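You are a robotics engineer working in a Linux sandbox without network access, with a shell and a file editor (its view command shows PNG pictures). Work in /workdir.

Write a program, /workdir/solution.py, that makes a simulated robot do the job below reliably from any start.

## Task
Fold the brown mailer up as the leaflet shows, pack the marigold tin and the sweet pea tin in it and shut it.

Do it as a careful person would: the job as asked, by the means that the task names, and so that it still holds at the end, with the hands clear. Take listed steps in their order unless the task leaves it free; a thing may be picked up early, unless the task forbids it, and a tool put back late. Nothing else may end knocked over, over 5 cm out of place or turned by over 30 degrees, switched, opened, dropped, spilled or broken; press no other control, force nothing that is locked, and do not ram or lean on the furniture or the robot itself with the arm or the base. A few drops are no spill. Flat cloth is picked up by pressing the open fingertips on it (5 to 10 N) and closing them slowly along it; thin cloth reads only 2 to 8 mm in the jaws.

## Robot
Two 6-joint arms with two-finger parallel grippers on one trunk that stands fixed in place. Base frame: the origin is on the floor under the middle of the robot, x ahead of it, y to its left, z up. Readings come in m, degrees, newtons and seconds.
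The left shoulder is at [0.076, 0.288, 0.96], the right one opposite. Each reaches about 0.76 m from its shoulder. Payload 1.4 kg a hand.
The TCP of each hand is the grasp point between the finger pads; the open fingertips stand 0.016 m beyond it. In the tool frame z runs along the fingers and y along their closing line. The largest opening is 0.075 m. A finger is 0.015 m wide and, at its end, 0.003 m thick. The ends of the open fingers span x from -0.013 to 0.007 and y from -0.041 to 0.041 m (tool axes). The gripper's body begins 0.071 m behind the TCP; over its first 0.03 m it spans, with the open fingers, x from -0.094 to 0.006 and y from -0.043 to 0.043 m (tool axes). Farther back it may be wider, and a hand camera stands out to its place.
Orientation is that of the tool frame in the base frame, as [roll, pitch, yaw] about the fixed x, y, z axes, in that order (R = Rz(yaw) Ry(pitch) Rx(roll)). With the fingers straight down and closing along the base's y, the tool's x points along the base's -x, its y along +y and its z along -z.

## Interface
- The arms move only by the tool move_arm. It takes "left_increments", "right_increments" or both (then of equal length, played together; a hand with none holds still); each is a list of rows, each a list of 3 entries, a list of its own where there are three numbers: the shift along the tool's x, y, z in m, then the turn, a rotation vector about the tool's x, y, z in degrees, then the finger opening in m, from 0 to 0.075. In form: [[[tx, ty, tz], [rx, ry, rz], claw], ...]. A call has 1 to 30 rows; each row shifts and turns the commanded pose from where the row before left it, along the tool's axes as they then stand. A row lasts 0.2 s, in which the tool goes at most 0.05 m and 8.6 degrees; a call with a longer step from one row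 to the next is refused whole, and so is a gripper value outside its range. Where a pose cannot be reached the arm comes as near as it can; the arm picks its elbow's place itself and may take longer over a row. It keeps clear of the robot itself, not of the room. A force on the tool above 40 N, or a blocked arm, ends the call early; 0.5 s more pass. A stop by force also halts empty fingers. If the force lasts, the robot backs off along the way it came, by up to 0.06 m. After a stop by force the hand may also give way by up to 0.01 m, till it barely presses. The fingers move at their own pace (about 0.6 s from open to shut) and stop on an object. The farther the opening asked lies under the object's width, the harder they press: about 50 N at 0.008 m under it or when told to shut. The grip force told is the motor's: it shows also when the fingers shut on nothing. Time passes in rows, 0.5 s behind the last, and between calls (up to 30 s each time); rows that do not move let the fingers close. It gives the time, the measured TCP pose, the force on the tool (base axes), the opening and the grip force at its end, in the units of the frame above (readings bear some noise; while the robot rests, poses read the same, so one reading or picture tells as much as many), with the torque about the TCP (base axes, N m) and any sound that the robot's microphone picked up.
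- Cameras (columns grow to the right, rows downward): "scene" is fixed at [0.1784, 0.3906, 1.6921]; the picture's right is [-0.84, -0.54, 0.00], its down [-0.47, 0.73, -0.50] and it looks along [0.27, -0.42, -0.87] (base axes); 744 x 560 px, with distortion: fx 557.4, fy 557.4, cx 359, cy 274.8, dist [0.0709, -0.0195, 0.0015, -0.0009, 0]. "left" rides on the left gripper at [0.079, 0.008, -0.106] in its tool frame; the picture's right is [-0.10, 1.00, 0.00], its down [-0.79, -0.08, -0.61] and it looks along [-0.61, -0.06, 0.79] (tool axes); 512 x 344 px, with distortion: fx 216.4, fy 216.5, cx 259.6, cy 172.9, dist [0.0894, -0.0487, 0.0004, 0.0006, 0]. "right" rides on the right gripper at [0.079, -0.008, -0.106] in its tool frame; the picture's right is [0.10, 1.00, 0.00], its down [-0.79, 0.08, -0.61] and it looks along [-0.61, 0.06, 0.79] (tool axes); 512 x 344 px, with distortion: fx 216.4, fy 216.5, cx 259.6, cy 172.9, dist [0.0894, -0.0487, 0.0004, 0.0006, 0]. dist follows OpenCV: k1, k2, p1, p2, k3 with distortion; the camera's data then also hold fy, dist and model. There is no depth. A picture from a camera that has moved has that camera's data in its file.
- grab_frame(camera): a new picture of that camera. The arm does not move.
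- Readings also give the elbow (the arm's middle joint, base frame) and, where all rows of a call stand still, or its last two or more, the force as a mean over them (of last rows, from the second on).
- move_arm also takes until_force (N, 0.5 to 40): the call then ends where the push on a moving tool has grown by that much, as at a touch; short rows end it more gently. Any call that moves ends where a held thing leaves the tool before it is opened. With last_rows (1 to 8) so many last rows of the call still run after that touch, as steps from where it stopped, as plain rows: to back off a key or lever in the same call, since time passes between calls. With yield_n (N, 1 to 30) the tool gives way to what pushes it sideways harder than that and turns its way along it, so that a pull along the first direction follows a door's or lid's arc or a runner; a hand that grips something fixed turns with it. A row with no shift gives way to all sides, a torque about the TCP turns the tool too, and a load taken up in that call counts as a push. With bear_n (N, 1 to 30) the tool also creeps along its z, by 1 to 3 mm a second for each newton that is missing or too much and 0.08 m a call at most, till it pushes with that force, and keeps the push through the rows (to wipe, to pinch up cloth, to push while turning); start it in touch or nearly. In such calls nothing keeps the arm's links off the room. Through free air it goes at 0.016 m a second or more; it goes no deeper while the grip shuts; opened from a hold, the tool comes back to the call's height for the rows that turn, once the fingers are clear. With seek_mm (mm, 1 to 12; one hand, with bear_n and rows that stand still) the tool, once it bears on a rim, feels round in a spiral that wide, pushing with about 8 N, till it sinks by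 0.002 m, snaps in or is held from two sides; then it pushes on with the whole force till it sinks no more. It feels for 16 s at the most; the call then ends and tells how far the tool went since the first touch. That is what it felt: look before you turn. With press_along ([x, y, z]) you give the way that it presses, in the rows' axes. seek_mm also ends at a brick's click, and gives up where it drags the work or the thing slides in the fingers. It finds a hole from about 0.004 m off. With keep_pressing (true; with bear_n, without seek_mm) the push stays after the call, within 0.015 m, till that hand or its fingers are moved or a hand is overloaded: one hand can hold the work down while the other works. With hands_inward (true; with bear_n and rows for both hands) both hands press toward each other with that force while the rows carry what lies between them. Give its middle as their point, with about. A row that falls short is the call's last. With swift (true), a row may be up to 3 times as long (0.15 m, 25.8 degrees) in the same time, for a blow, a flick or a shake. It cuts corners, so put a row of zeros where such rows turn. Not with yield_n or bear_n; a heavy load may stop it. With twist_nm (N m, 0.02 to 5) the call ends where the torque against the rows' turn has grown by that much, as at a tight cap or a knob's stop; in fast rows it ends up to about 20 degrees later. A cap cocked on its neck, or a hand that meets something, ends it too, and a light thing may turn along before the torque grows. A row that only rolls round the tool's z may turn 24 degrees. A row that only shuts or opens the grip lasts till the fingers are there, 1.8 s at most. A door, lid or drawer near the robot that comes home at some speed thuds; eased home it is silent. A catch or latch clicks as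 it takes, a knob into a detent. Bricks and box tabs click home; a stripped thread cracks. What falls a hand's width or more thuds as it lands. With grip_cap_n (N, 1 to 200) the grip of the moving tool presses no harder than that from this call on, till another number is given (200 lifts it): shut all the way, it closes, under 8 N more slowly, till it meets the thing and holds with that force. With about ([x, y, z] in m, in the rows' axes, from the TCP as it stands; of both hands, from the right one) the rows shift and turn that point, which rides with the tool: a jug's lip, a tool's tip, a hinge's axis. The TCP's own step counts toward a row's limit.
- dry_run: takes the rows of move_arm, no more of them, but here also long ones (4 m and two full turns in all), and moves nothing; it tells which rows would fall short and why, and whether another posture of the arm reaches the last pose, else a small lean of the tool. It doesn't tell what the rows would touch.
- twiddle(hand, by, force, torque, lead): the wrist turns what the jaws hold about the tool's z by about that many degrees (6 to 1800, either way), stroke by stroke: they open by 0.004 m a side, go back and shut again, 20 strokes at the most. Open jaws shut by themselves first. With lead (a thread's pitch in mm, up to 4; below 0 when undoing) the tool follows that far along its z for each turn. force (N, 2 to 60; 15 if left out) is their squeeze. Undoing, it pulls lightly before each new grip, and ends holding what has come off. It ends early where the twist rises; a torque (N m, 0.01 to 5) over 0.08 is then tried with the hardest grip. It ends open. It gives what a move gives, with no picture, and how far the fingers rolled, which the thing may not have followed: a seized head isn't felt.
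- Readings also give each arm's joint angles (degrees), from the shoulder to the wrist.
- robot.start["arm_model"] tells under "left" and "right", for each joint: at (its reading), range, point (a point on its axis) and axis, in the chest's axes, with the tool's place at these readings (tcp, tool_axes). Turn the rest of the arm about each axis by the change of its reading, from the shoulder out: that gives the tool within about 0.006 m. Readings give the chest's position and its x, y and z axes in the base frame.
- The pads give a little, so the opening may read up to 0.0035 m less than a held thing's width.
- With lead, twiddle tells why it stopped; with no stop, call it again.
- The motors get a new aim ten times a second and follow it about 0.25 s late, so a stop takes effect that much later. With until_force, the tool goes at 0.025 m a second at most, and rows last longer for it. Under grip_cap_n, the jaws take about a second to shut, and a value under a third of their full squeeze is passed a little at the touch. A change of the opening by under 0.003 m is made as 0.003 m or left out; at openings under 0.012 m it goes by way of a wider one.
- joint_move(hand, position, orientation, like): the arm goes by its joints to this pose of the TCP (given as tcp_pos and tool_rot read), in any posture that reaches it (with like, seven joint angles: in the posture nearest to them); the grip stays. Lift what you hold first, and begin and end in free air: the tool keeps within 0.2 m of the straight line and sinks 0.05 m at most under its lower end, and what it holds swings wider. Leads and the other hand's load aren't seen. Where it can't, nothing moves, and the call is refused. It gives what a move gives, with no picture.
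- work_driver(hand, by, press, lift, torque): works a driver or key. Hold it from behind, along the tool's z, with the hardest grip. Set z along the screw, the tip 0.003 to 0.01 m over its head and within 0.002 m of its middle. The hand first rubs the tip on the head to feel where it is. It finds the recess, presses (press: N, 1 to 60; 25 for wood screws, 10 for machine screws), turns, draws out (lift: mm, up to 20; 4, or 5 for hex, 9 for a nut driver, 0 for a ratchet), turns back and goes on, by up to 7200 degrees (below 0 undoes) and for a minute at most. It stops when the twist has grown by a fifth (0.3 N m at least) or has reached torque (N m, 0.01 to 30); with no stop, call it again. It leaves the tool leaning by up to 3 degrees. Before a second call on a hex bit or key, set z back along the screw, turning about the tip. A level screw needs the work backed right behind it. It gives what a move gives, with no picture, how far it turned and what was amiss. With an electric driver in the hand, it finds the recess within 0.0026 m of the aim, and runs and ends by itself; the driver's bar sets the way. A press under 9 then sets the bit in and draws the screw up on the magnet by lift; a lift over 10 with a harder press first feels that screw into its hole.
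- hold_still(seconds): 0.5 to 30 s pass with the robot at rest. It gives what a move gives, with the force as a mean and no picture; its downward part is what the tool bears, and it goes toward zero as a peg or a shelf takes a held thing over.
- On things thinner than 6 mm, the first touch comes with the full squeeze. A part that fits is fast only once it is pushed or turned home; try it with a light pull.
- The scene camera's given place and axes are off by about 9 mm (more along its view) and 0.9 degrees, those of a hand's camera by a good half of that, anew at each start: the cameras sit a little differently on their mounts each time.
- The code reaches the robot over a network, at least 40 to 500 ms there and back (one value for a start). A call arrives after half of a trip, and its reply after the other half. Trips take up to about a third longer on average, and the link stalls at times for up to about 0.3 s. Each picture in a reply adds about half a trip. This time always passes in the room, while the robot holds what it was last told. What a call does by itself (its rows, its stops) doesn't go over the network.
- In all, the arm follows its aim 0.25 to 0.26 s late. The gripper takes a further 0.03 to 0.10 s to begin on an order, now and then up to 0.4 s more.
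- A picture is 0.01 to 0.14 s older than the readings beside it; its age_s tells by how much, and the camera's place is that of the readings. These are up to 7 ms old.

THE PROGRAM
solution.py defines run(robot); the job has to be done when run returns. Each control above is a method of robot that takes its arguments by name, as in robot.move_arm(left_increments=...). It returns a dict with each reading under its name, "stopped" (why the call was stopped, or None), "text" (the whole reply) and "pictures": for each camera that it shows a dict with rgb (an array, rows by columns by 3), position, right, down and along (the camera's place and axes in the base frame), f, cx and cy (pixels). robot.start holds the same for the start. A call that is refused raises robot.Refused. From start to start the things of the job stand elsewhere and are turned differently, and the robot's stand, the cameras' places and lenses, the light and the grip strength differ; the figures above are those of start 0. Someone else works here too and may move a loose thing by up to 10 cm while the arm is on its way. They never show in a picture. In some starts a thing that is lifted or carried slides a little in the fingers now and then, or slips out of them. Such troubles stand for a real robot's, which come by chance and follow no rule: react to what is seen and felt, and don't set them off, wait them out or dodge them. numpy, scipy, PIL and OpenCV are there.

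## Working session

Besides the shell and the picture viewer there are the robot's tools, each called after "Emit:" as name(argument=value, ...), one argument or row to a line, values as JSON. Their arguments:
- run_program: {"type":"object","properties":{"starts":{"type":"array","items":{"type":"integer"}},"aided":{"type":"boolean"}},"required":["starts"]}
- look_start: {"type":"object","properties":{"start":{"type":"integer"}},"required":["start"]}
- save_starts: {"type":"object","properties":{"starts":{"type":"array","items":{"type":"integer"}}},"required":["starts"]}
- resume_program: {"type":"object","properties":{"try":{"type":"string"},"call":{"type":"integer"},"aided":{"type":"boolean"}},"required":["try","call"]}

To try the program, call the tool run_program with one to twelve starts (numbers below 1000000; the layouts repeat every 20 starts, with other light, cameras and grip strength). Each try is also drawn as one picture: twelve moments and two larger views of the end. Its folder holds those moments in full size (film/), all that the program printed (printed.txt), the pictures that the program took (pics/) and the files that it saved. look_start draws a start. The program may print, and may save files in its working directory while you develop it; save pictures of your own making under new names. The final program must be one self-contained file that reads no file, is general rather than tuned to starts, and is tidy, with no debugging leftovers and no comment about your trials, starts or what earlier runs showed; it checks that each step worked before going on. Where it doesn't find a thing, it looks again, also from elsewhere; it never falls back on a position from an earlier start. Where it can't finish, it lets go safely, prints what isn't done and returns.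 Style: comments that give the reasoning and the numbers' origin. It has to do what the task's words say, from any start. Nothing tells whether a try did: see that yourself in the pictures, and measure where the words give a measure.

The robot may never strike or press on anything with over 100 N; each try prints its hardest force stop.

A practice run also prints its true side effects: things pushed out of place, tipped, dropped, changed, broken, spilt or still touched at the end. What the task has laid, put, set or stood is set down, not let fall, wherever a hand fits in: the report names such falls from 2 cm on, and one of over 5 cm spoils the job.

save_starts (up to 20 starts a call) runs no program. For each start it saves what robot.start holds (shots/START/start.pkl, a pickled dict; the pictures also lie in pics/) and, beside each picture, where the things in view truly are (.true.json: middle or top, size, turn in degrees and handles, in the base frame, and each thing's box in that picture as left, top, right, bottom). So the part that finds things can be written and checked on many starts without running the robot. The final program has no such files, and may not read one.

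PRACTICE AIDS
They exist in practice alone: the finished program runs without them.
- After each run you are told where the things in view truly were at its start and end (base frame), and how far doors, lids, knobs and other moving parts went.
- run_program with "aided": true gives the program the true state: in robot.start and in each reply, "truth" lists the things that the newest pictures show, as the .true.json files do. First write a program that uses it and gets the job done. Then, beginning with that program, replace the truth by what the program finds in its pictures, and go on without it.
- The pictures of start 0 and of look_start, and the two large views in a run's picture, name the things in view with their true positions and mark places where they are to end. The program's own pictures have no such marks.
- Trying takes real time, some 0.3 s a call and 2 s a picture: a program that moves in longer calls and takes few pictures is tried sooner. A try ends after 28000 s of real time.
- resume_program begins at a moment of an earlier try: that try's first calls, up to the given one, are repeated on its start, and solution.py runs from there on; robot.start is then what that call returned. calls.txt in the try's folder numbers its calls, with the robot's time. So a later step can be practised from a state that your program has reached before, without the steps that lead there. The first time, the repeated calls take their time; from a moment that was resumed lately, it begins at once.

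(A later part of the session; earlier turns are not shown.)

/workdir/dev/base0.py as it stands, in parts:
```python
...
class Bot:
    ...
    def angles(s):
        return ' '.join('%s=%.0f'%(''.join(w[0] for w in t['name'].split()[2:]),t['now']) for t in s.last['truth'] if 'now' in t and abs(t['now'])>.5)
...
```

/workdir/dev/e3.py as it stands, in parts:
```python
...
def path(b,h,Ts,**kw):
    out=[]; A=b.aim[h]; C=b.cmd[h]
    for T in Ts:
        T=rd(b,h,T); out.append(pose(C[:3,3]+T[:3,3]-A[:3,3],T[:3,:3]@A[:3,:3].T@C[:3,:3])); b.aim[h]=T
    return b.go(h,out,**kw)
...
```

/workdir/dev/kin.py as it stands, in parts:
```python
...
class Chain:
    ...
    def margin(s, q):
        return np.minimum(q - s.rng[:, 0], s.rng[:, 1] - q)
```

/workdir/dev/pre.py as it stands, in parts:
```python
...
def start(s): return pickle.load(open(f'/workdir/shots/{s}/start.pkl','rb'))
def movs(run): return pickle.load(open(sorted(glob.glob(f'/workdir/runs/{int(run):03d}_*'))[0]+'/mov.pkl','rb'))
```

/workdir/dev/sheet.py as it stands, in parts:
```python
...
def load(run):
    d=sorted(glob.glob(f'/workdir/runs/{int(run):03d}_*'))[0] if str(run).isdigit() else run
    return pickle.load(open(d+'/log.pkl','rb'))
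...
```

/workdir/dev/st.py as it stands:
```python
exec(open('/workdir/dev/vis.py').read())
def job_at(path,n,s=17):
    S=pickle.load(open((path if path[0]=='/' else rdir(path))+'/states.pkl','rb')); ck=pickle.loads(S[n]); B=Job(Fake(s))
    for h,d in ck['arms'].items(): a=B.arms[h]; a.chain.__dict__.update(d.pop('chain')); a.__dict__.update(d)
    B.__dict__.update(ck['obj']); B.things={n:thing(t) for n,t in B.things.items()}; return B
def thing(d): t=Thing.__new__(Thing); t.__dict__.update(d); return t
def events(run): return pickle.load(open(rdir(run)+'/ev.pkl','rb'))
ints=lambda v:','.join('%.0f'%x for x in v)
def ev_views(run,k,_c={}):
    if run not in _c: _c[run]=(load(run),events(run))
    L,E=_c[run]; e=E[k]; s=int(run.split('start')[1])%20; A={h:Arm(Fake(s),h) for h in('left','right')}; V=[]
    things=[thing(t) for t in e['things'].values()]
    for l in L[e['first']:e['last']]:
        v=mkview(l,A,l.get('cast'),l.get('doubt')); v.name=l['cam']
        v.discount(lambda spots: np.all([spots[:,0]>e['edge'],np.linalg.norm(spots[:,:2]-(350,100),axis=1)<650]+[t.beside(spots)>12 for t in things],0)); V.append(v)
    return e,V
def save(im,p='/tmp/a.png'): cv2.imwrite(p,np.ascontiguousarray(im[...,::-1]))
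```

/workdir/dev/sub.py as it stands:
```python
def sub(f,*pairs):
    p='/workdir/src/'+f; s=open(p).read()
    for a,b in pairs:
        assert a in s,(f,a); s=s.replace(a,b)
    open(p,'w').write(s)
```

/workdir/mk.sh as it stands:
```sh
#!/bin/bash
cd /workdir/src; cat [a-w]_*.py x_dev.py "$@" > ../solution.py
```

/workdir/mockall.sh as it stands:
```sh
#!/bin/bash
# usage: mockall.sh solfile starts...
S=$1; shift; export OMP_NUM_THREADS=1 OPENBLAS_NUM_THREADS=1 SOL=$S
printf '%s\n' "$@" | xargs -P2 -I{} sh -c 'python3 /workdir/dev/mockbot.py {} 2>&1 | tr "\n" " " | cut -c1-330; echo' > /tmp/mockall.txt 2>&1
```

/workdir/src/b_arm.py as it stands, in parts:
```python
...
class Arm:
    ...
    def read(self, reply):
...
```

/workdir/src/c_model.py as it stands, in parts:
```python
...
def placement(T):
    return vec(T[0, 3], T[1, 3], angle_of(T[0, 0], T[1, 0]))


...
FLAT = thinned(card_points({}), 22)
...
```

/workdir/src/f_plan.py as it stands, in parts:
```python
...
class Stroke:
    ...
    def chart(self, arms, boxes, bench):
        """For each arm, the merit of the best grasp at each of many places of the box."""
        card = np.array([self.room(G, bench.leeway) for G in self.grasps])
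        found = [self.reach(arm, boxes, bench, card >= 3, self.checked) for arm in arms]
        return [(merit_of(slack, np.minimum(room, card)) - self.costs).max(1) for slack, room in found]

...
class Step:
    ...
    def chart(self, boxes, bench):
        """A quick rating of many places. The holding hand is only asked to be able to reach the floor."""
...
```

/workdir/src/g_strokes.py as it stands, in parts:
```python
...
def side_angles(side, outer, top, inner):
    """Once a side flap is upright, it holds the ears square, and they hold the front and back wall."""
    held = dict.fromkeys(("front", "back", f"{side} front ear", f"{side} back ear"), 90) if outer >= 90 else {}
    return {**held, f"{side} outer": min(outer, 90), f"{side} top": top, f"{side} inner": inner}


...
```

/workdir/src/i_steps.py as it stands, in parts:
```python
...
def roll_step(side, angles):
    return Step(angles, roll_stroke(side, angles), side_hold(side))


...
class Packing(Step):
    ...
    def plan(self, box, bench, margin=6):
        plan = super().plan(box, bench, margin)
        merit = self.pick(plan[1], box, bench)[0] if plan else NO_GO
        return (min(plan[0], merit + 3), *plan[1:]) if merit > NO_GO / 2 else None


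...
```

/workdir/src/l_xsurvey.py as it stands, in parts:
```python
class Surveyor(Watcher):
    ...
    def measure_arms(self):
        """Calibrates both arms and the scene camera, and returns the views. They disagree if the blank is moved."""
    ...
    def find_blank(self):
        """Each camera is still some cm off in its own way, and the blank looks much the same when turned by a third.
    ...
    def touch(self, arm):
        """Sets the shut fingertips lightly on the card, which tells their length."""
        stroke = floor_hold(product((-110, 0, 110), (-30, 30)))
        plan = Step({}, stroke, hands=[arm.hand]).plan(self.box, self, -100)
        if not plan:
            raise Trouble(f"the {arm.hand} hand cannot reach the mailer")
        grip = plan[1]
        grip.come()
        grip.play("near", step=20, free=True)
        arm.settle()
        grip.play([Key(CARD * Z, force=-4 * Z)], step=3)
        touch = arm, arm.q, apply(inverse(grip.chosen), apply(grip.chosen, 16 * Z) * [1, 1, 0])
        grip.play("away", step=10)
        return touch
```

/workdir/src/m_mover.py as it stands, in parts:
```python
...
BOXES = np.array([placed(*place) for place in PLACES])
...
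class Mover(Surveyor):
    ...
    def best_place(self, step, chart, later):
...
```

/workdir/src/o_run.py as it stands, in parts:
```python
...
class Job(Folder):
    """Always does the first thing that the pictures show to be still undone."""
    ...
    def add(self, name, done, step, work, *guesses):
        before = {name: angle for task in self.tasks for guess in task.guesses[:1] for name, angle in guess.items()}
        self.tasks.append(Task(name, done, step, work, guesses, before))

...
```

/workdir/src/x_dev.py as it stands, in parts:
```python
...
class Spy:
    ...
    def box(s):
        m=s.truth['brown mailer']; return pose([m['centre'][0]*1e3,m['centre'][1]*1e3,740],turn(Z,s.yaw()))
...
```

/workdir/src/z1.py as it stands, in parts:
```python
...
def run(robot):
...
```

```bash
cd /workdir; ls -la runs/091_start114; cat runs/091_start114/out.txt; cat src/i_steps.py | head -30; cat dev/vis.py | head -40; sed -n 80,177p src/h_bench.py
```

```text
total 30092
drwxr-xr-x   2 agent agent     4096 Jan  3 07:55 .
drwxr-xr-x 159 agent agent     4096 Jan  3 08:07 ..
-rw-r--r--   1 agent agent     2256 Jan  1  1970 calls.txt
-rw-r--r--   1 agent agent        5 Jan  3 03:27 ev.pkl
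-rw-r--r--   1 agent agent  1411548 Jan  1  1970 film.png
-rw-r--r--   1 agent agent 29092851 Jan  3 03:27 log.pkl
-rw-r--r--   1 agent agent   112347 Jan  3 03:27 mov.pkl
-rw-r--r--   1 agent agent      162 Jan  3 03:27 out.txt
-rw-r--r--   1 agent agent       78 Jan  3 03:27 printed.txt
-rw-r--r--   1 agent agent   157979 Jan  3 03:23 solution.py
-rw-r--r--   1 agent agent        5 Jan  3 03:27 states.pkl
-rw-r--r--   1 agent agent       44 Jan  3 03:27 story.txt
Looking again: the left hand cannot reach the mailer.
Looking again: the left hand cannot reach the mailer.
Looking again: the left hand cannot reach the mailer.


# ---- The steps: each a stroke, and what the other hand holds meanwhile ----


def floor_hold(spots):
    return hold_stroke(vec(0, 0, 0), [(u, v, 0) for u, v in spots])


def prise_step(name, angles):
    return Step(angles, prise_stroke(name))


def wall_step(name, angles):
    stroke, clear = (front_stroke(), (5, 18)) if name == "front" else (back_stroke(), (-24, -36))
    return Step(angles, stroke, floor_hold(product((-35, 0, 35), clear)))


def side_hold(side):
    return floor_hold((-side_of(side) * u, v) for u in (20, 45, 65) for v in (-15, 15))


def ear_step(name, angles):
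    return Step(angles, ear_stroke(name, angles), side_hold(name))


def square_step(name, angles):
    return Step(angles, square_stroke(name, angles))


exec(open('/workdir/src/pre.py').read()); import time
TN={'front':'front wall','back':'back wall','lid':'lid','tuck':'tuck flap'}
for s_ in('left','right'): TN.update({s_+' outer':s_+' outer wall',s_+' top':s_+' wall top',s_+' inner':s_+' inner wall',s_+' wing':s_+' lid wing',s_+' front ear':s_+' front ear',s_+' back ear':s_+' back ear'})
short=lambda n:''.join(w[0] for w in n.split())
def mkview(l,A,cast=None,doubt=None):
    p=l['pic']
    for h,a in A.items(): a.q=l['arms'][h]['q']; a.gap=l['arms'][h]['gap']; a.offset=a.chain.solve(l['arms'][h]['T'],a.q)[0]-a.q
    cam=l.get('camera'); cam=cam if cam is not None else camera_pose(p) if l['cam']=='scene' else l['arms'][l['cam']]['T']@l['arms'][l['cam']]['mount']
    return View(p,cam,doubt or((8,.8) if l['cam']=='scene' else (1,.25)),[BEAM_POINTS]+[x for h,a in A.items() for x in a.parts(h!=l['cam'])],cast)
def tstate(l):
    S=Spy.__new__(Spy); S.truth=l['truth']; S.now={n:l['truth'][n] for n in l['fresh']}
    return S.box(),{n:l['truth'][t]['now'] for n,t in TN.items() if t in l['truth']}
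def tint(v):
    im=v.picture['rgb'].astype(float)*.6; im[...,0]+=100*np.maximum(v.evidence,0); im[...,2]+=100*(1-v.known); return im.astype(np.uint8)
def overlay(v,S,crop=True,size=500):
    seen,slope,miss,clear,w=S.edges(v,2); at=v.pixels(S.points[seen]); im=v.picture['rgb']; H,Wd=im.shape[:2]; x0,y0,x1,y1=0,0,Wd,H
    if crop and len(at):
        c=(at.min(0)+at.max(0))/2; h=max(np.ptp(at[:,0])/2,np.ptp(at[:,1])*.72,50)+12; x0,x1,y0,y1=[int(x) for x in(max(c[0]-h,0),min(c[0]+h,Wd),max(c[1]-h*.7,0),min(c[1]+h*.7,H))]
    k=min(size/(x1-x0),size*.7/(y1-y0)); im=cv2.resize(im[y0:y1,x0:x1],None,fx=k,fy=k,interpolation=cv2.INTER_CUBIC); out=np.zeros((int(size*.7)+1,size+1,3),np.uint8); out[:im.shape[0],:im.shape[1]]=im
    for p,c in zip(at,clear): cv2.circle(out,tuple(np.round(((p-(x0,y0)+.5)*k-.5)*4).astype(int)),4,(0,255,0) if c>.4 else (255,0,255),-1,cv2.LINE_AA,2)
    return out
def diffs(S,box,A,lim=3): return ' '.join('%s%+.0f'%(short(n),S.angles.get(n,0)-A[n]) for n in A if abs(S.angles.get(n,0)-A[n])>lim)
        self.box, self.angles = None, {}
        self.guesses = []       # what else the folds may be, after a step and before it has been looked at
        self.trail = []         # where else the box may be, after a slide or after it has been missed
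        self.leeway = 0         # by how much plans may cut into their distance from the card
        self.things, self.edge = {}, 0      # whatever else stands on the table, and the x of its near edge

    def margin(self, boxes, card):
        """How far the card keeps from other things and from the robot, and its floor from the table's edge."""
        nearest = lambda points: (boxes[:, 0, :3] @ points.T).min(1, initial=1e3) + boxes[:, 0, 3]
        return np.min([room_among(self.things.values(), boxes, card), nearest(corners("floor")) - self.edge,
                       nearest(card[card[:, 2] > 50]) - 150, nearest(card.mean(0)[None]) - self.edge - 25], 0)

    def rest_pose(self, arm):
        side = -arm.chain.sense
        return pose(vec(300, 530 * side, TABLE + 215), turn(Z, 20 * side) @ jaws(Y))

    def room_for(self, arm, gap):
        """A function that tells how clear the arm and its load keep of everything at a pose."""
        other = arm.partner.pose()[None], arm.partner.chain.balls(arm.partner.pose()[None])
        points = np.vstack([arm_points(other[0][0], arm.partner.gap, other[1][0])] +
                           [apply(box, card_points({**self.angles, **guess}))
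                            for guess in [{}, *self.guesses] for box in [self.box, *self.trail[:1]] if box is not None])

        def room(T):
            load, balls, things = apply(T, arm.load), arm.chain.balls(T[None]), self.things.values()
            return min(hand_clearance(T, gap, points), apply(T, HAND_CORNERS)[:, 2].min() - TABLE,
                       wrist_clearance(balls[0], points, TABLE), arms_apart((T[None], balls), other),
                       arm_room(things, arm, T[None], gap)[0], cdist(load, points).min(initial=99),
                       *(thing.distance(load).min(initial=99) for thing in things))

        return room

    def exits(self, arm, q):
        """Postures near one, where a detour may begin or end: lifted by the joints, or drawn back along the fingers."""
        lifted = [q + vec(0, -a, b, c, 0, 0) for a in (0, 12, 24, 36) for b, c in ((0, 0), (-15, 15), (15, 0))]
        drawn_back = [arm.joints_for(arm.chain.forward(q + arm.offset) @ pose(-back * Z), q)[0] for back in (55, 100)]
        return np.clip(lifted + drawn_back, *(arm.chain.limits + [3, -3]).T)

    def travel(self, arm, T, gap=None):
        """Through free air, straight by the joints or by the shortest detour over the table that keeps clear."""
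        opening = arm.opening if gap is None else gap
        room, first, last = self.room_for(arm, arm.gap if len(arm.load) else opening), arm.aim, arm.posture(T)
        ends = np.array([arm.goal(), T])
        spare, tight = min(0, arm.slack(ends).min()) - 1, [(end, room(end) - 4) for end in ends]
        rest = arm.posture(self.rest_pose(arm))
        ways = [[first, a, *via, b, last]
                for a, b, via in product(self.exits(arm, first), self.exits(arm, last), ([], [rest]))]
        ways.sort(key=lambda way: abs(np.diff(way, axis=0) * vec(1, 1, 1, 0.5, 0.5, 0.2)).sum())

        @cache
        def room_along(a, b):
            """Goes in strides shorter than the room at hand, so as not to step over a thin panel.
            Near an end that is tight, what counts instead is by how much the room grows over 100 mm."""
            poses = arm.chain.forward(np.linspace(a, b, int(3 * abs(np.subtract(a, b)).max()) + 2) + arm.offset)
            least, checked, free = 99 * (arm.slack(poses[::-8]).min() > spare), poses[0], 0
            for P in poses[1:]:
                if least > 4 and stride(checked, P) > free - 6:
                    checked, free = P, room(P)
                    growth = [100 * (free - there) / (stride(end, P) + 1) for end, there in tight]
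                    least = min(least, max(free, *growth))
            return least

        for need, way in product((20, 10, 4), ways):
            legs = [(a, b) for a, b in zip(way, way[1:]) if abs(a - b).max() > 0.01]
            if all(room_along(tuple(a), tuple(b)) > need for a, b in legs):
                # The arm follows a row late, so a row of rest after each leg keeps it from cutting the corner.
                path = [P for a, b in legs for P in arm.between(a, b) + arm.between(b, b)][:-1] + [T]
                path = self.lowered(arm, path, room) if len(arm.load) else path
                arm.move(path, opening, step=18 if len(arm.load) or need < 20 else 45, swing=8, free=True)
                return arm.make_sure()
        raise NoWay(f"there is no free way for the {arm.hand} hand")

    def lowered(self, arm, path, room):
        """A load's path, let down to 2 cm over the table where that is free, so that a load that slips falls little."""
        def drop(T):
            if (abs(apply(inverse(self.box), T[:3, 3])[:2]) < corners("floor")[2, :2]).all():
                return 0
            free = lambda drop: arm.slack(raised(T, -drop)[None])[0] > 0 and room(raised(T, -drop)) > 10
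            return max(takewhile(free, np.arange(0, apply(T, arm.load)[:, 2].min() - TABLE - 20, 4)), default=0)

        path = [T for a, b in zip([arm.goal(), *path], path) for T in way_between(a, b, 12, 8)]
        return [*map(raised, path, -minimum_filter1d(np.array([drop(T) for T in path], float), 3)), path[-1]]

    def withdraw(self, arm):
        """Backs a hand out of whatever it was doing, along its fingers or else upward."""
        T, room = arm.pose(), self.room_for(arm, arm.gap)
        if room(T) > 12 and not arm.push.any():
            return
        with suppress(Trouble):
            arm.move(T, min(arm.gap + 12 * (arm.gap > 0.8), 75), grip_cap_n=200)
        ways = [nudge(T, np.r_[75 * unit(way), 0, 0, 0]) for way in (-T[:3, 2], Z - T[:3, 2], Z, Z + X - T[:3, 2])]
        for away in sorted(ways, key=lambda away: arm.slack(away[None])[0] < 0):
            with suppress(Trouble):
                return arm.move(away, step=8)

    def park(self, arm):
        if np.linalg.norm(difference(arm.goal(), self.rest_pose(arm))) > 5:
            self.travel(arm, self.rest_pose(arm))
```

View /workdir/runs/091_start114/film.png

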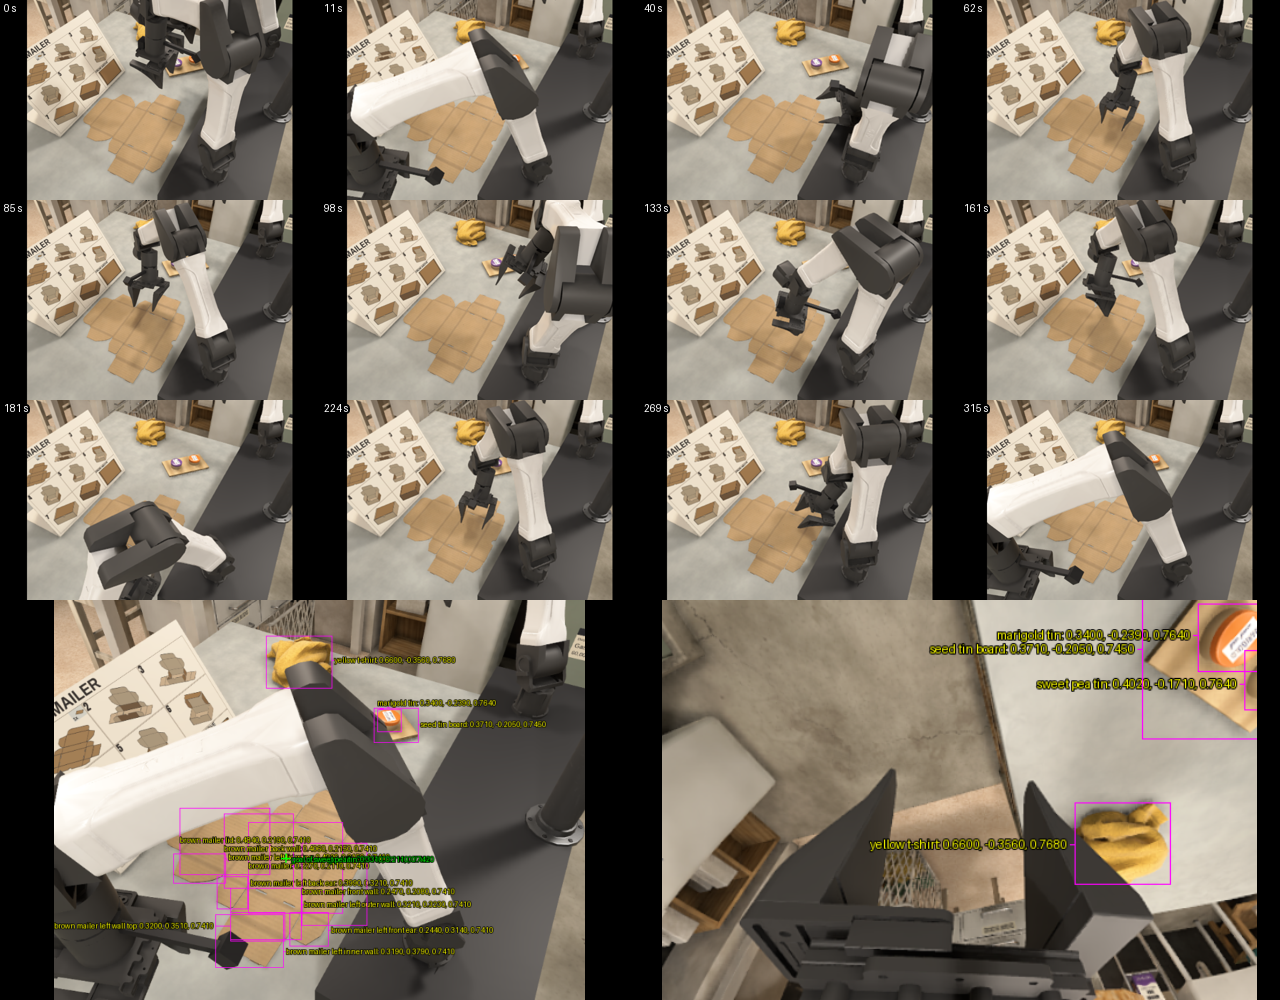

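Emit:
save_starts(
  starts=[114],
)

```text
shots/114: start.pkl, pics/000_scene.true.json, pics/000_right.true.json, pics/000_left.true.json
```

```bash
cd /workdir; cat > dev/replay.py <<'E'
exec(open('/workdir/dev/st.py').read())
class Replay:
    class Refused(Exception): pass
    def __init__(s,run):
        s.start=pickle.load(open('/workdir/shots/%s/start.pkl'%run.split('start')[1],'rb')); s.M={m['n']:m for m in movs(run)}; s.L={l['n']:l for l in load(run)}; s.n=0; s.last=s.start
    def __getattr__(s,name):
        def g(**kw):
            s.n+=1
            if name=='grab_frame': l=s.L[s.n]; assert l['cam']==kw['camera']; return {**s.last,'pictures':{l['cam']:l['pic']},'text':''}
            if name=='dry_run': return {'text':''}
            s.last={**s.M[s.n]['r'],'text':''}; return s.last
        return g
E
cat > /tmp/r114.py <<'E'
exec(open('/workdir/dev/replay.py').read())
B=Job(Replay('091_start114')); B.find_blank(); print(ints(placement(B.box)))
try: B.measure_arms()
except Trouble as t: print(t,ints(placement(B.box)),B.margin(B.box[None],FLAT))
E
python3 /tmp/r114.py
```

```text
299,214,-87
the left hand cannot reach the mailer 342,210,-88 [-101.6]
```

```bash
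cd /workdir; python3 - <<'E'
exec(open('/workdir/dev/sub.py').read())
sub('l_xsurvey.py',(".plan(self.box, self, -100)",".plan(self.box, self, -np.inf)"))
E
cat src/m_mover.py; sed -n 30,99p src/i_steps.py
```

```text
# ---- Bringing the box to where the arms can work on it ----

PLACES = np.array(list(product(range(225, 560, 25), range(-30, 451, 30), range(-180, 180, 15))), float)
BOXES = np.array([placed(*place) for place in PLACES])
# Where a hand may press the blank, as long as the wall that the spot hangs on lies flat.
DRAG_SPOTS = [(None, 115, 0), (None, 50, -35), ("front", 105, -75), ("back", 105, 75),
              ("back", 50, 130), ("back", 50, 190)]
MOVE_COST = 7       # so much merit is given up rather than move the box
GOOD_ENOUGH = 1.5   # some 7 degrees of slack and 7 mm of room


def arc(place, other):
    """The box's poses on the even curve from one place to another, on which it turns about a fixed pole."""
    *chord, swing = turned_near(other, place) - place
    parts = np.linspace(0, 1, int(haul(place, other) / 14) + 2)[1:]
    lengths = parts * np.sinc(parts * swing / 360) / np.sinc(swing / 360)
    shifts = lengths[:, None] * (turn(Z, (parts - 1) * swing / 2) @ vec(*chord, 0))
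    return pose(vec(*place[:2], TABLE) + shifts, turn(Z, place[2] + parts * swing))


class Mover(Surveyor):
    """The arms cannot point back at their shoulders, so the box has to be turned and shifted to suit each step."""

    def __init__(self, robot):
        super().__init__(robot)
        self.charts, self.worker = {}, self.arms["left"]
        self.tried = defaultdict(list)      # for each task, where the box lay at each attempt

    def outlook(self, tasks):
        """What each place is worth for these tasks to come, if the box is moved whenever that pays."""
        worth = np.zeros(len(PLACES))
        for task in reversed(tasks):
            if task.name not in self.charts:
                self.charts[task.name] = task.step(task.before).chart(BOXES, self)
            worth += self.charts[task.name] - self.charts[task.name].max()
            worth = np.maximum(worth - worth.max(), -MOVE_COST)
        return worth

    def way_to(self, goal):
        """The first leg of a free way for the box, which may go round one corner; None if there is no such way."""
        now, card = placement(self.box), thinned(card_points(self.angles, RIMS), 8)
        margin = min(15, self.margin(self.box[None], card)[0] - 2)
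        corners = PLACES[self.margin(BOXES, card) > 15]
        for corner in [goal, *corners[np.argsort(haul(corners, now) + haul(corners, goal))[:600]]]:
            way = np.vstack([arc(now, corner), arc(corner, goal)])
            if haul(now, corner) > 5 and self.margin(way, card).min() > margin:
                return list(inverse(self.box) @ arc(now, corner))
        return None

    def best_place(self, step, chart, later):
        worth = chart - chart.max() + self.outlook(later) - haul(PLACES, placement(self.box)) / 150
        if self.angles.get("back", 0) < 70:     # it takes both hands to fetch a flat blank back
            for arm in self.arms.values():
                worth -= np.interp(cdist(PLACES[:, :2], arm.chain.points[:1, :2])[:, 0], (620, 760), (0, 8))
        for _ in range(25):
            k = worth.argmax()
            if chart[k] <= NO_GO / 2:
                break
            plan = step.plan(BOXES[k], self)
            if plan and plan[0] > chart[k] - 4 and self.way_to(PLACES[k]):
                return PLACES[k], plan[0]
            worth[haul(PLACES, PLACES[k]) < 50] -= 3       # its neighbours are likely to fail alike
            worth[k] = -np.inf
        raise NoWay("there is no place for the box where the arms can work on it")

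    def arrange(self, task, later):
        """Where no plan keeps well clear of the card, one that grazes it has to do."""
        for self.leeway in (0, 5):
            with suppress(NoWay):
                return self.bring_to_hand(task, later)
        self.leeway = 12
        return self.bring_to_hand(task, later)

    def bring_to_hand(self, task, later):
        """Returns the grips for a task, once the box lies where it can be done, and not where it has failed twice."""
        goal, promised = None, np.inf
        shunned = lambda places: sum(8 * (haul(places, place) < 70) for place in self.tried[task.name][1:])
        for slides in range(10):
            step, now = task.step(self.angles), placement(self.box)
            margin = min(6, self.margin(self.box[None], card_points(self.angles, RIMS))[0] - 5)  # no worse than it lies
            chart, plan = step.chart(BOXES, self) - shunned(PLACES), step.plan(self.box, self, margin)
            arrived = goal is not None and haul(now, goal) < 25
            wanted = min(chart.max() - MOVE_COST, GOOD_ENOUGH, promised - 3) - slides / 2
            if plan and (arrived or plan[0] - shunned(now) > wanted):
                return plan[1:]
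            try:
                if goal is None or arrived:
                    goal, promised = self.best_place(step, chart, later)
                self.slide_toward(goal)
            except NoWay:
                if plan:
                    return plan[1:]
                raise
        raise Trouble("the box does not get to its place")

    def drag_steps(self, way):
        """Two fingertips of one hand only skid when they try to turn the blank; so each hand takes a spot of its own.
        These are the steps for the three handiest pairs of spots. The hand with the shorter way only presses lightly,
        as the card under it brakes the turn."""
        spots = [vec(side * u, v, 0) for side in (-1, 1) for wall, u, v in DRAG_SPOTS if self.angles.get(wall, 0) < 5]
        lie = np.array([apply(T, spots) for T in (self.box, self.box @ way[-1])])
        far = [np.linalg.norm(lie[..., :2] - handy, axis=-1).max(0) ** 2 for handy in ((380, 330), (380, -330))]
        pairs = sorted((left + right, k, m) for (k, left), (m, right) in product(*map(enumerate, far))
                       if np.linalg.norm(spots[k] - spots[m]) > 190)
        lengths = np.linalg.norm(lie[1] - lie[0], axis=1) + 1
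        press = lambda own, other: 3 + 12 * lengths[own] / max(lengths[own], lengths[other])
        drag = lambda own, other: drag_stroke(way, spots[own], press(own, other))
        return [Step(self.angles, drag(k, m), drag(m, k), ["left"]) for _, k, m in pairs[:3]]

    def slide_steps(self, way):
        if self.angles.get("front", 0) > 60:
            yield Step(self.angles, wall_carry(way, len(self.locked) > 10))
        if self.angles.get("back", 0) > 70 and self.angles.get("lid", 0) < 15 and not self.packed:
            yield Step(self.angles, tuck_carry(way, self.angles))
        if self.angles.get("front", 0) <= 60:
            yield from self.drag_steps(way)

    def fetch_steps(self, goal):
        """Where the hands get no proper hold of the box, one draws it along by its floor, and it may turn as it likes:
        toward its goal, or else toward the middle of the table."""
        now, card = placement(self.box), thinned(card_points(self.angles, RIMS), 8)
        margin = min(10, self.margin(self.box[None], card)[0] - 2)
        for target, length in product((goal[:2], (380, 120), (340, 160), (420, 160)), (100, 50)):
            shift = vec(*target - now[:2], 0)
            way = arc(now, now + shift * min(1, length / (np.linalg.norm(shift) + 1)))
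            if np.linalg.norm(shift) > 35 and self.margin(way, card).min() > margin:
                way = list(inverse(self.box) @ way)
                for spot in (25 * Y, -15 * Y, 45 * X, -45 * X):
                    yield way, Step(self.angles, drag_stroke(way, spot, tilts=range(0, 49, 12)))

    def slide_toward(self, goal):
        """Slides the box as far along its way as the hands can in one go."""
        way = self.way_to(goal) or []
        ways = [way[:count] for count in range(len(way), 0, -max(1, len(way) // 8))]
        choices = chain(((way, step) for way in ways for step in self.slide_steps(way)), self.fetch_steps(goal))
        for way, step in choices:
            plan = step.plan(self.box, self, -20)
            if plan:
                break
        else:
            raise NoWay("no hand can slide the box")
        _, grip, mate = plan
        self.begin(grip, mate).take_hold()
        self.trail = [self.box] + [self.box @ T for T in way]
        if mate:
            grip.arm.move_together(zip(grip.stations("slide"), mate.stations("slide")))
            mate.let_go()
        else:
            grip.play("slide", step=20)
        grip.let_go()
        self.box = self.box @ way[-1]
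        self.inspect()

    def begin(self, grip, holder=None):
        """Brings the hands to their strokes; each checks with its own camera where the box is before it goes down."""
        self.worker = grip.arm
        self.park(grip.arm if holder else grip.arm.partner)
        if holder:
            holder.come()
            self.aim_at_box(holder)
            holder.take_hold()
        grip.come()
        self.aim_at_box(grip)
        return grip

def flap_step(side, angles):
    return Step(angles, flap_stroke(side), side_hold(side))


def roll_step(side, angles):
    return Step(angles, roll_stroke(side, angles), side_hold(side))


def home_step(side, angles):
    return Step(angles, home_stroke(side))


def wing_step(side, angles):
    return Step(angles, wing_stroke(side, angles),
                floor_hold((-side_of(side) * u, v) for u in (0, 25, 50) for v in (-25, 0)))


def straighten_step(angles):
    """For when the lid has folded in place of the back wall. From 24 degrees the other way it springs back to flat."""
    return Step(angles, tuck_stroke(angles, (58, -24, 8), (48, -8, 5)), floor_hold(product((-35, 0, 35), (-24, -36))))


def lean_step(angles):
    """For when the lid has come to hang over the floor, where it is in the hands' way."""
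    back, tuck = min(angles["back"], 90), angles["tuck"]
    return Step(angles, tuck_stroke(angles, (back, -32, tuck), (back, -10, tuck)),
                floor_hold(product((-45, 0, 45), (-30, -10))))


def tuck_step(angles):
    """The tuck must not go beyond 105 degrees: it is its spring against the front wall that keeps the lid shut.
    The lid is bent back meanwhile, which spares the wrist a wide swing and leaves room for packing."""
    return Step(angles, tuck_stroke(angles, (90, -62, 105), (90, -29, 58)), wall_carry([np.eye(4)], sides=True))


class Packing(Step):
    """Sets a tin down in the box. The hand must lean alike when it picks it up, for the tin to stay level."""

    def __init__(self, angles, name, spot, bench):
        self.angles, self.name, grasps, tin = angles, name, [], bench.things[name]
        self.arm = min(bench.arms.values(), key=lambda arm: np.linalg.norm(arm.chain.points[0] - tin.place[:3, 3]))
        for lean in range(-27, 28, 9):
            pick = pick_stroke(tin, bench.box, all_round(tin_grasp(lean)))
            merit = merit_of(*pick.reach(self.arm, bench.box[None], self.without_tin(bench), True, pick.keys)).max()
            grasps += all_round(tin_grasp(lean), 12 * (1 - cos(lean)) + np.clip(6 - merit, 0, 30), 15)
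        super().__init__(angles, tin_stroke(vec(*spot, CARD), grasps, 60, 66), hands=[self.arm.hand])

    def without_tin(self, bench):
        around = copy(bench)
        around.things = {name: thing for name, thing in bench.things.items() if name not in (self.name, "board")}
        return around

    def pick(self, put, box, bench):
        """The merit and the grasp for taking the tin, given the grip that is to put it down."""
        stroke = pick_stroke(bench.things[self.name], box, all_round(put.chosen)).among(self.angles)
        return stroke.choose(self.arm, box, self.without_tin(bench))

    def plan(self, box, bench, margin=6):
        plan = super().plan(box, bench, margin)
        merit = self.pick(plan[1], box, bench)[0] if plan else NO_GO
        return (min(plan[0], merit + 3), *plan[1:]) if merit > NO_GO / 2 else None


def lower_step(angles):
    return Step(angles, lower_stroke(angles), then=lid_step({**angles, "lid": 26}))


def lid_step(angles):
    return Step(angles, lid_stroke(angles), stop_stroke())
```

```bash
cd /workdir; cat > /tmp/hk.py <<'E'
exec(open('/workdir/dev/st.py').read())
import re,glob,sys,os
seen=set()
for d in sorted(glob.glob('runs/0[89]*'),reverse=True):
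    run=d.split('/')[1]; s=int(run.split('start')[1])%20
    if s%2!=int(sys.argv[1]) or not os.path.exists(d+'/states.pkl') or not os.path.exists(d+'/story.txt'): continue
    for n,t in re.findall(r'(?:^|\n)(\d+) (r[lr]fi)\b',open(d+'/story.txt').read()):
        if (s,t) in seen: continue
        try: B=job_at(run,int(n),s)
        except Exception as e: continue
        seen.add((s,t)); side='left' if t[1]=='l' else 'right'; B.angles.update(side_angles(side,52,33,72)); B.leeway=0
        res=None
        for B.leeway in (0,5,12):
            step=roll_step(side,B.angles); p=step.plan(B.box,B,0)
            if p: res='here %.0f'%p[0]; break
            try: g,m=B.best_place(step,step.chart(BOXES,B),[]); res='to %s %.0f'%(ints(g),m); break
            except NoWay: pass
        print(s,t,res,B.leeway,end=' | ',flush=True)
E
export OMP_NUM_THREADS=1; (python3 /tmp/hk.py 0 > /tmp/h0.txt & python3 /tmp/hk.py 1 > /tmp/h1.txt; wait); cat /tmp/h0.txt; echo; cat /tmp/h1.txt
```

```text
18 rlfi here 1 0 | 18 rrfi here -8 0 | 16 rlfi here 1 0 | 16 rrfi to 400,150,-60 1 0 | 12 rlfi here -8 0 | 12 rrfi to 400,150,-60 0 0 | 8 rlfi here 1 0 | 2 rlfi to 400,150,60 -3 0 | 2 rrfi to 400,150,-60 1 0 | 10 rlfi here 1 0 | 10 rrfi to 425,0,-75 -1 0 | 6 rlfi here 0 0 | 6 rrfi to 475,90,-120 -1 0 | 4 rlfi here 1 0 | 4 rrfi to 425,150,-90 1 0 | 0 rlfi to 375,60,-105 -3 0 | 0 rrfi to 400,90,-60 -0 0 | 14 rlfi here 1 0 | 14 rrfi to 425,120,-75 1 0 | 8 rrfi to 400,150,-75 1 0 | 
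17 rlfi here -7 0 | 17 rrfi to 400,60,-75 0 0 | 19 rlfi here -1 0 | 19 rrfi to 475,150,-60 -1 0 | 15 rlfi here -0 0 | 15 rrfi to 475,90,-120 0 0 | 11 rlfi here 1 0 | 11 rrfi to 400,150,-75 1 0 | 9 rlfi here -2 0 | 9 rrfi to 400,150,-75 1 0 | 1 rlfi to 375,180,-105 0 0 | 1 rrfi to 325,90,-45 -0 0 | 13 rlfi here -2 0 | 13 rrfi to 475,90,-120 0 0 | 7 rlfi here 0 0 | 7 rrfi to 425,150,-60 -0 0 | 5 rlfi here 1 0 | 5 rrfi to 425,150,-90 1 0 | 3 rlfi here 0 0 | 3 rrfi to 425,120,-60 -0 0 | 
```

```bash
cd /workdir; ./mk.sh z1.py; cp solution.py /tmp/solA.py; cp -r src /tmp/src097; timeout 550 ./mockall.sh /tmp/solA.py 14 8; cat /tmp/mockall.txt
```

```text
DONE 516 calls, cpu 257 again: {} help 0  mock 14 sim 1303 s, 487 calls, 29 pics, cpu 261 s 

DONE 529 calls, cpu 264 again: {} help 0  mock 8 sim 1376 s, 500 calls, 29 pics, cpu 269 s 
```

Emit:
run_program(
  starts=[120,121,122,123,124,125,126,127,128,129,134,137],
)

```text
start 120: the program ran to its end; ended at 1462 s after 414 calls; force stops 0; side effects: none; picture: runs/098_start120/film.png
truly, at the start (base frame, m): brown mailer middle [0.374, 0.116, 0.741], turned -60.0 degrees; marigold tin middle [0.531, -0.302, 0.764], turned 38.0 degrees; brown mailer inside top [0.378, 0.118, 0.742], turned -60.0 degrees; sweet pea tin middle [0.469, -0.234, 0.764], turned 47.0 degrees; brown mailer front wall middle [0.306, 0.077, 0.741], turned to 0.0 degrees (shut 90.0, open 0.0); brown mailer left front ear middle [0.254, 0.17, 0.741], turned to -0.0 degrees (shut 90.0, open 0.0); brown mailer left outer wall middle [0.319, 0.213, 0.741], turned to -0.0 degrees (shut 90.0, open 0.0); brown mailer left wall top middle [0.304, 0.238, 0.741], turned to 0.0 degrees (shut 90.0, open 0.0); brown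 mailer right front ear middle [0.36, -0.015, 0.741], turned to -0.0 degrees (shut 90.0, open 0.0); brown mailer back wall middle [0.443, 0.156, 0.741], turned to -0.0 degrees (shut 90.0, open 0.0); brown mailer left inner wall middle [0.291, 0.262, 0.741], turned to 0.0 degrees (shut 90.0, open 0.0); brown mailer right outer wall middle [0.43, 0.019, 0.741], turned to -0.0 degrees (shut 90.0, open 0.0); brown mailer left back ear middle [0.389, 0.247, 0.741], turned to 0.0 degrees (shut 90.0, open 0.0); brown mailer right wall top middle [0.444, -0.006, 0.741], turned to 0.0 degrees (shut 90.0, open 0.0); brown mailer right back ear middle [0.495, 0.062, 0.741], turned to 0.0 degrees (shut 90.0, open 0.0); brown mailer right inner wall middle [0.458, -0.03, 0.741], turned to 0.0 degrees (shut 90.0, open 0.0)
truly, at the end (base frame, m): brown mailer middle [0.326, -0.054, 0.741], turned -17.0 degrees; marigold tin middle [0.531, -0.302, 0.764], turned 38.0 degrees; brown mailer inside top [0.327, -0.05, 0.742], turned -17.0 degrees; sweet pea tin middle [0.469, -0.234, 0.764], turned 47.0 degrees; seed tin board middle [0.5, -0.268, 0.745], turned 42.0 degrees; brown mailer right front ear middle [0.405, -0.159, 0.747], turned to 0.0 degrees (shut 90.0, open 0.0)
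truly, parts that move: brown mailer front wall turns from 90 (shut) to 0 (open) degrees: 0 at the start, 0 to 37.7 on the way, 13.8 at the end; brown mailer left front ear turns from 90 (shut) to 0 (open) degrees: -0 at the start, -0 to 0.1 on the way, 0 at the end; brown mailer left outer wall turns from 90 (shut) to 0 (open) degrees: -0 at the start, -0.1 to 0.3 on the way, 0 at the end; brown mailer left wall top turns from 90 (shut) to 0 (open) degrees: 0 at the start, 0 to 13.2 on the way, 0.4 at the end; brown mailer right front ear turns from 90 (shut) to 0 (open) degrees: -0 at the start, -0 to -0 on the way, 0 at the end; brown mailer back wall turns from 90 (shut) to 0 (open) degrees: -0 at the start, -0 to 163.8 on the way, 96 at the end; brown mailer left inner wall turns from 90 (shut) to 0 (open) degrees: 0 at the start, -0.3 to 29 on the way, 8.6 at the end; brown mailer right outer wall turns from 90 (shut) to 0 (open) degrees: -0 at the start, -0.1 to 0.1 on the way, 0 at the end
STOP 8 attempts to raise the front wall have failed 414 calls, cpu 1036 again: {'ptf': 3, 'rfw': 8} help 0

start 121: the program ran to its end; ended at 3558 s after 1268 calls; force stops 0; side effects: none; picture: runs/098_start121/film.png
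truly, at the start (base frame, m): brown mailer middle [0.205, 0.174, 0.741], turned -76.0 degrees; marigold tin middle [0.243, -0.078, 0.764], turned -97.0 degrees; brown mailer inside top [0.209, 0.175, 0.742], turned -76.0 degrees; sweet pea tin middle [0.335, -0.082, 0.764], turned -88.0 degrees; brown mailer right inner wall middle [0.245, 0.011, 0.741], turned to -0.0 degrees (shut 90.0, open 0.0); seed tin board middle [0.289, -0.08, 0.745], turned -92.0 degrees; brown mailer right wall top middle [0.239, 0.038, 0.741], turned to -0.0 degrees (shut 90.0, open 0.0); brown mailer right outer wall middle [0.232, 0.065, 0.741], turned to -0.0 degrees (shut 90.0, open 0.0); brown mailer right back ear middle [0.306, 0.089, 0.741], turned to 0.0 degrees (shut 90.0, open 0.0); brown mailer right front ear middle [0.155, 0.052, 0.741], turned to -0.0 degrees (shut 90.0, open 0.0); brown mailer left back ear middle [0.255, 0.296, 0.741], turned to 0.0 degrees (shut 90.0, open 0.0); brown mailer left lid wing middle [0.337, 0.306, 0.741], turned to 0.0 degrees (shut 90.0, open 0.0); brown mailer back wall middle [0.282, 0.193, 0.741], turned to -0.0 degrees (shut 90.0, open 0.0); brown mailer right lid wing middle [0.383, 0.118, 0.741], turned to 0.0 degrees (shut 90.0, open 0.0); brown mailer lid middle [0.358, 0.212, 0.741], turned to -0.0 degrees (shut 90.0, open 0.0); brown mailer left outer wall middle [0.178, 0.283, 0.741], turned to -0.0 degrees (shut 90.0, open 0.0)
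truly, at the end (base frame, m): brown mailer right wall top middle [0.24, 0.151, 0.793], turned to 89.0 degrees (shut 90.0, open 0.0); brown mailer right outer wall middle [0.238, 0.152, 0.767], turned to 89.5 degrees (shut 90.0, open 0.0); brown mailer right lid wing middle [0.247, 0.145, 0.772], turned to 97.4 degrees (shut 90.0, open 0.0); yellow t-shirt middle [0.61, -0.306, 0.768], its own corners (two of the hem, then the upper outer ends) [[0.547, -0.288, 0.742], [0.576, -0.375, 0.742], [0.606, -0.402, 0.741], [0.566, -0.224, 0.741]], the middle of its top edge [0.71, -0.327, 0.742], 20% lying open; brown mailer front wall middle [0.337, 0.132, 0.767], turned to 89.3 degrees (shut 90.0, open 0.0)
truly, parts that move: brown mailer right inner wall turns from 90 (shut) to 0 (open) degrees: -0 at the start, -0.5 to 95.9 on the way, 91 at the end; brown mailer right wall top turns from 90 (shut) to 0 (open) degrees: -0 at the start, -0 to 103.2 on the way, 89 at the end; brown mailer right outer wall turns from 90 (shut) to 0 (open) degrees: -0 at the start, -0.1 to 90.5 on the way, 89.5 at the end; brown mailer right back ear turns from 90 (shut) to 0 (open) degrees: 0 at the start, -72.8 to 154.2 on the way, 89.5 at the end; brown mailer right front ear turns from 90 (shut) to 0 (open) degrees: -0 at the start, -72.7 to 165.5 on the way, 89.5 at the end; brown mailer left back ear turns from 90 (shut) to 0 (open) degrees: 0 at the start, -72.8 to 171.4 on the way, 89.5 at the end; brown mailer left lid wing turns from 90 (shut) to 0 (open) degrees: 0 at the start, 0 to 172 on the way, 97.5 at the end; brown mailer back wall turns from 90 (shut) to 0 (open) degrees: -0 at the start, -0 to 162.8 on the way, 91.2 at the end
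DONE 1268 calls, cpu 573 again: {'plif': 2, 'rbw': 2, 'pmt': 2} help 0

start 122: the program ran to its end; ended at 3242 s after 1105 calls; force stops 0; side effects: none; picture: runs/098_start122/film.png
truly, at the start (base frame, m): brown mailer middle [0.29, 0.258, 0.741], turned -86.0 degrees; marigold tin middle [0.412, -0.043, 0.764], turned 90.0 degrees; brown mailer inside top [0.294, 0.259, 0.742], turned -86.0 degrees; sweet pea tin middle [0.32, -0.05, 0.764], turned 99.0 degrees; brown mailer back wall middle [0.369, 0.264, 0.741], turned to -0.0 degrees (shut 90.0, open 0.0); brown mailer front wall middle [0.211, 0.253, 0.741], turned to 0.0 degrees (shut 90.0, open 0.0); brown mailer right outer wall middle [0.298, 0.147, 0.741], turned to -0.0 degrees (shut 90.0, open 0.0); brown mailer left outer wall middle [0.282, 0.37, 0.741], turned to -0.0 degrees (shut 90.0, open 0.0); brown mailer right back ear middle [0.375, 0.158, 0.741], turned to 0.0 degrees (shut 90.0, open 0.0); brown mailer left back ear middle [0.36, 0.371, 0.741], turned to 0.0 degrees (shut 90.0, open 0.0); brown mailer right front ear middle [0.22, 0.146, 0.741], turned to -0.0 degrees (shut 90.0, open 0.0); brown mailer right wall top middle [0.3, 0.119, 0.741], turned to 0.0 degrees (shut 90.0, open 0.0); brown mailer left front ear middle [0.204, 0.359, 0.741], turned to -0.0 degrees (shut 90.0, open 0.0); brown mailer left wall top middle [0.28, 0.398, 0.741], turned to 0.0 degrees (shut 90.0, open 0.0); brown mailer lid middle [0.447, 0.27, 0.741], turned to -0.0 degrees (shut 90.0, open 0.0); brown mailer right inner wall middle [0.302, 0.091, 0.741], turned to 0.0 degrees (shut 90.0, open 0.0)
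truly, at the end (base frame, m): brown mailer right wall top middle [0.264, 0.182, 0.793], turned to 88.9 degrees (shut 90.0, open 0.0); brown mailer right outer wall middle [0.262, 0.183, 0.767], turned to 89.5 degrees (shut 90.0, open 0.0); brown mailer right lid wing middle [0.27, 0.177, 0.772], turned to 95.9 degrees (shut 90.0, open 0.0); brown mailer front wall middle [0.36, 0.157, 0.767], turned to 89.1 degrees (shut 90.0, open 0.0); brown mailer lid middle [0.321, 0.121, 0.791], turned to 90.9 degrees (shut 90.0, open 0.0)
truly, parts that move: brown mailer back wall turns from 90 (shut) to 0 (open) degrees: -0 at the start, -0.1 to 164.6 on the way, 91.4 at the end; brown mailer front wall turns from 90 (shut) to 0 (open) degrees: 0 at the start, 0 to 162.3 on the way, 89.1 at the end; brown mailer right outer wall turns from 90 (shut) to 0 (open) degrees: -0 at the start, -0.1 to 90.5 on the way, 89.5 at the end; brown mailer left outer wall turns from 90 (shut) to 0 (open) degrees: -0 at the start, -0.1 to 90.5 on the way, 89.5 at the end; brown mailer right back ear turns from 90 (shut) to 0 (open) degrees: 0 at the start, -79.6 to 159.5 on the way, 89.5 at the end; brown mailer left back ear turns from 90 (shut) to 0 (open) degrees: 0 at the start, -79.6 to 172 on the way, 89.5 at the end; brown mailer right front ear turns from 90 (shut) to 0 (open) degrees: -0 at the start, -72.4 to 161 on the way, 89.5 at the end; brown mailer right wall top turns from 90 (shut) to 0 (open) degrees: 0 at the start, -0.3 to 100.4 on the way, 88.9 at the end
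DONE 1105 calls, cpu 537 again: {'flw': 2, 'pspt': 2} help 0

start 123: the program ran to its end; ended at 1728 s after 498 calls; force stops 0; side effects: none; picture: runs/098_start123/film.png
truly, at the start (base frame, m): brown mailer middle [0.391, 0.16, 0.741], turned -121.0 degrees; marigold tin middle [0.411, -0.24, 0.764], turned -61.0 degrees; brown mailer inside top [0.394, 0.158, 0.742], turned -121.0 degrees; sweet pea tin middle [0.488, -0.19, 0.764], turned -53.0 degrees; brown mailer left front ear middle [0.379, 0.292, 0.741], turned to -0.0 degrees (shut 90.0, open 0.0); brown mailer left inner wall middle [0.477, 0.304, 0.741], turned to 0.0 degrees (shut 90.0, open 0.0); brown mailer front wall middle [0.323, 0.201, 0.741], turned to 0.0 degrees (shut 90.0, open 0.0); brown mailer left wall top middle [0.463, 0.28, 0.741], turned to 0.0 degrees (shut 90.0, open 0.0); brown mailer left outer wall middle [0.448, 0.256, 0.741], turned to -0.0 degrees (shut 90.0, open 0.0); seed tin board middle [0.449, -0.215, 0.745], turned -57.0 degrees; brown mailer left back ear middle [0.512, 0.211, 0.741], turned to 0.0 degrees (shut 90.0, open 0.0); brown mailer right front ear middle [0.269, 0.109, 0.741], turned to -0.0 degrees (shut 90.0, open 0.0)
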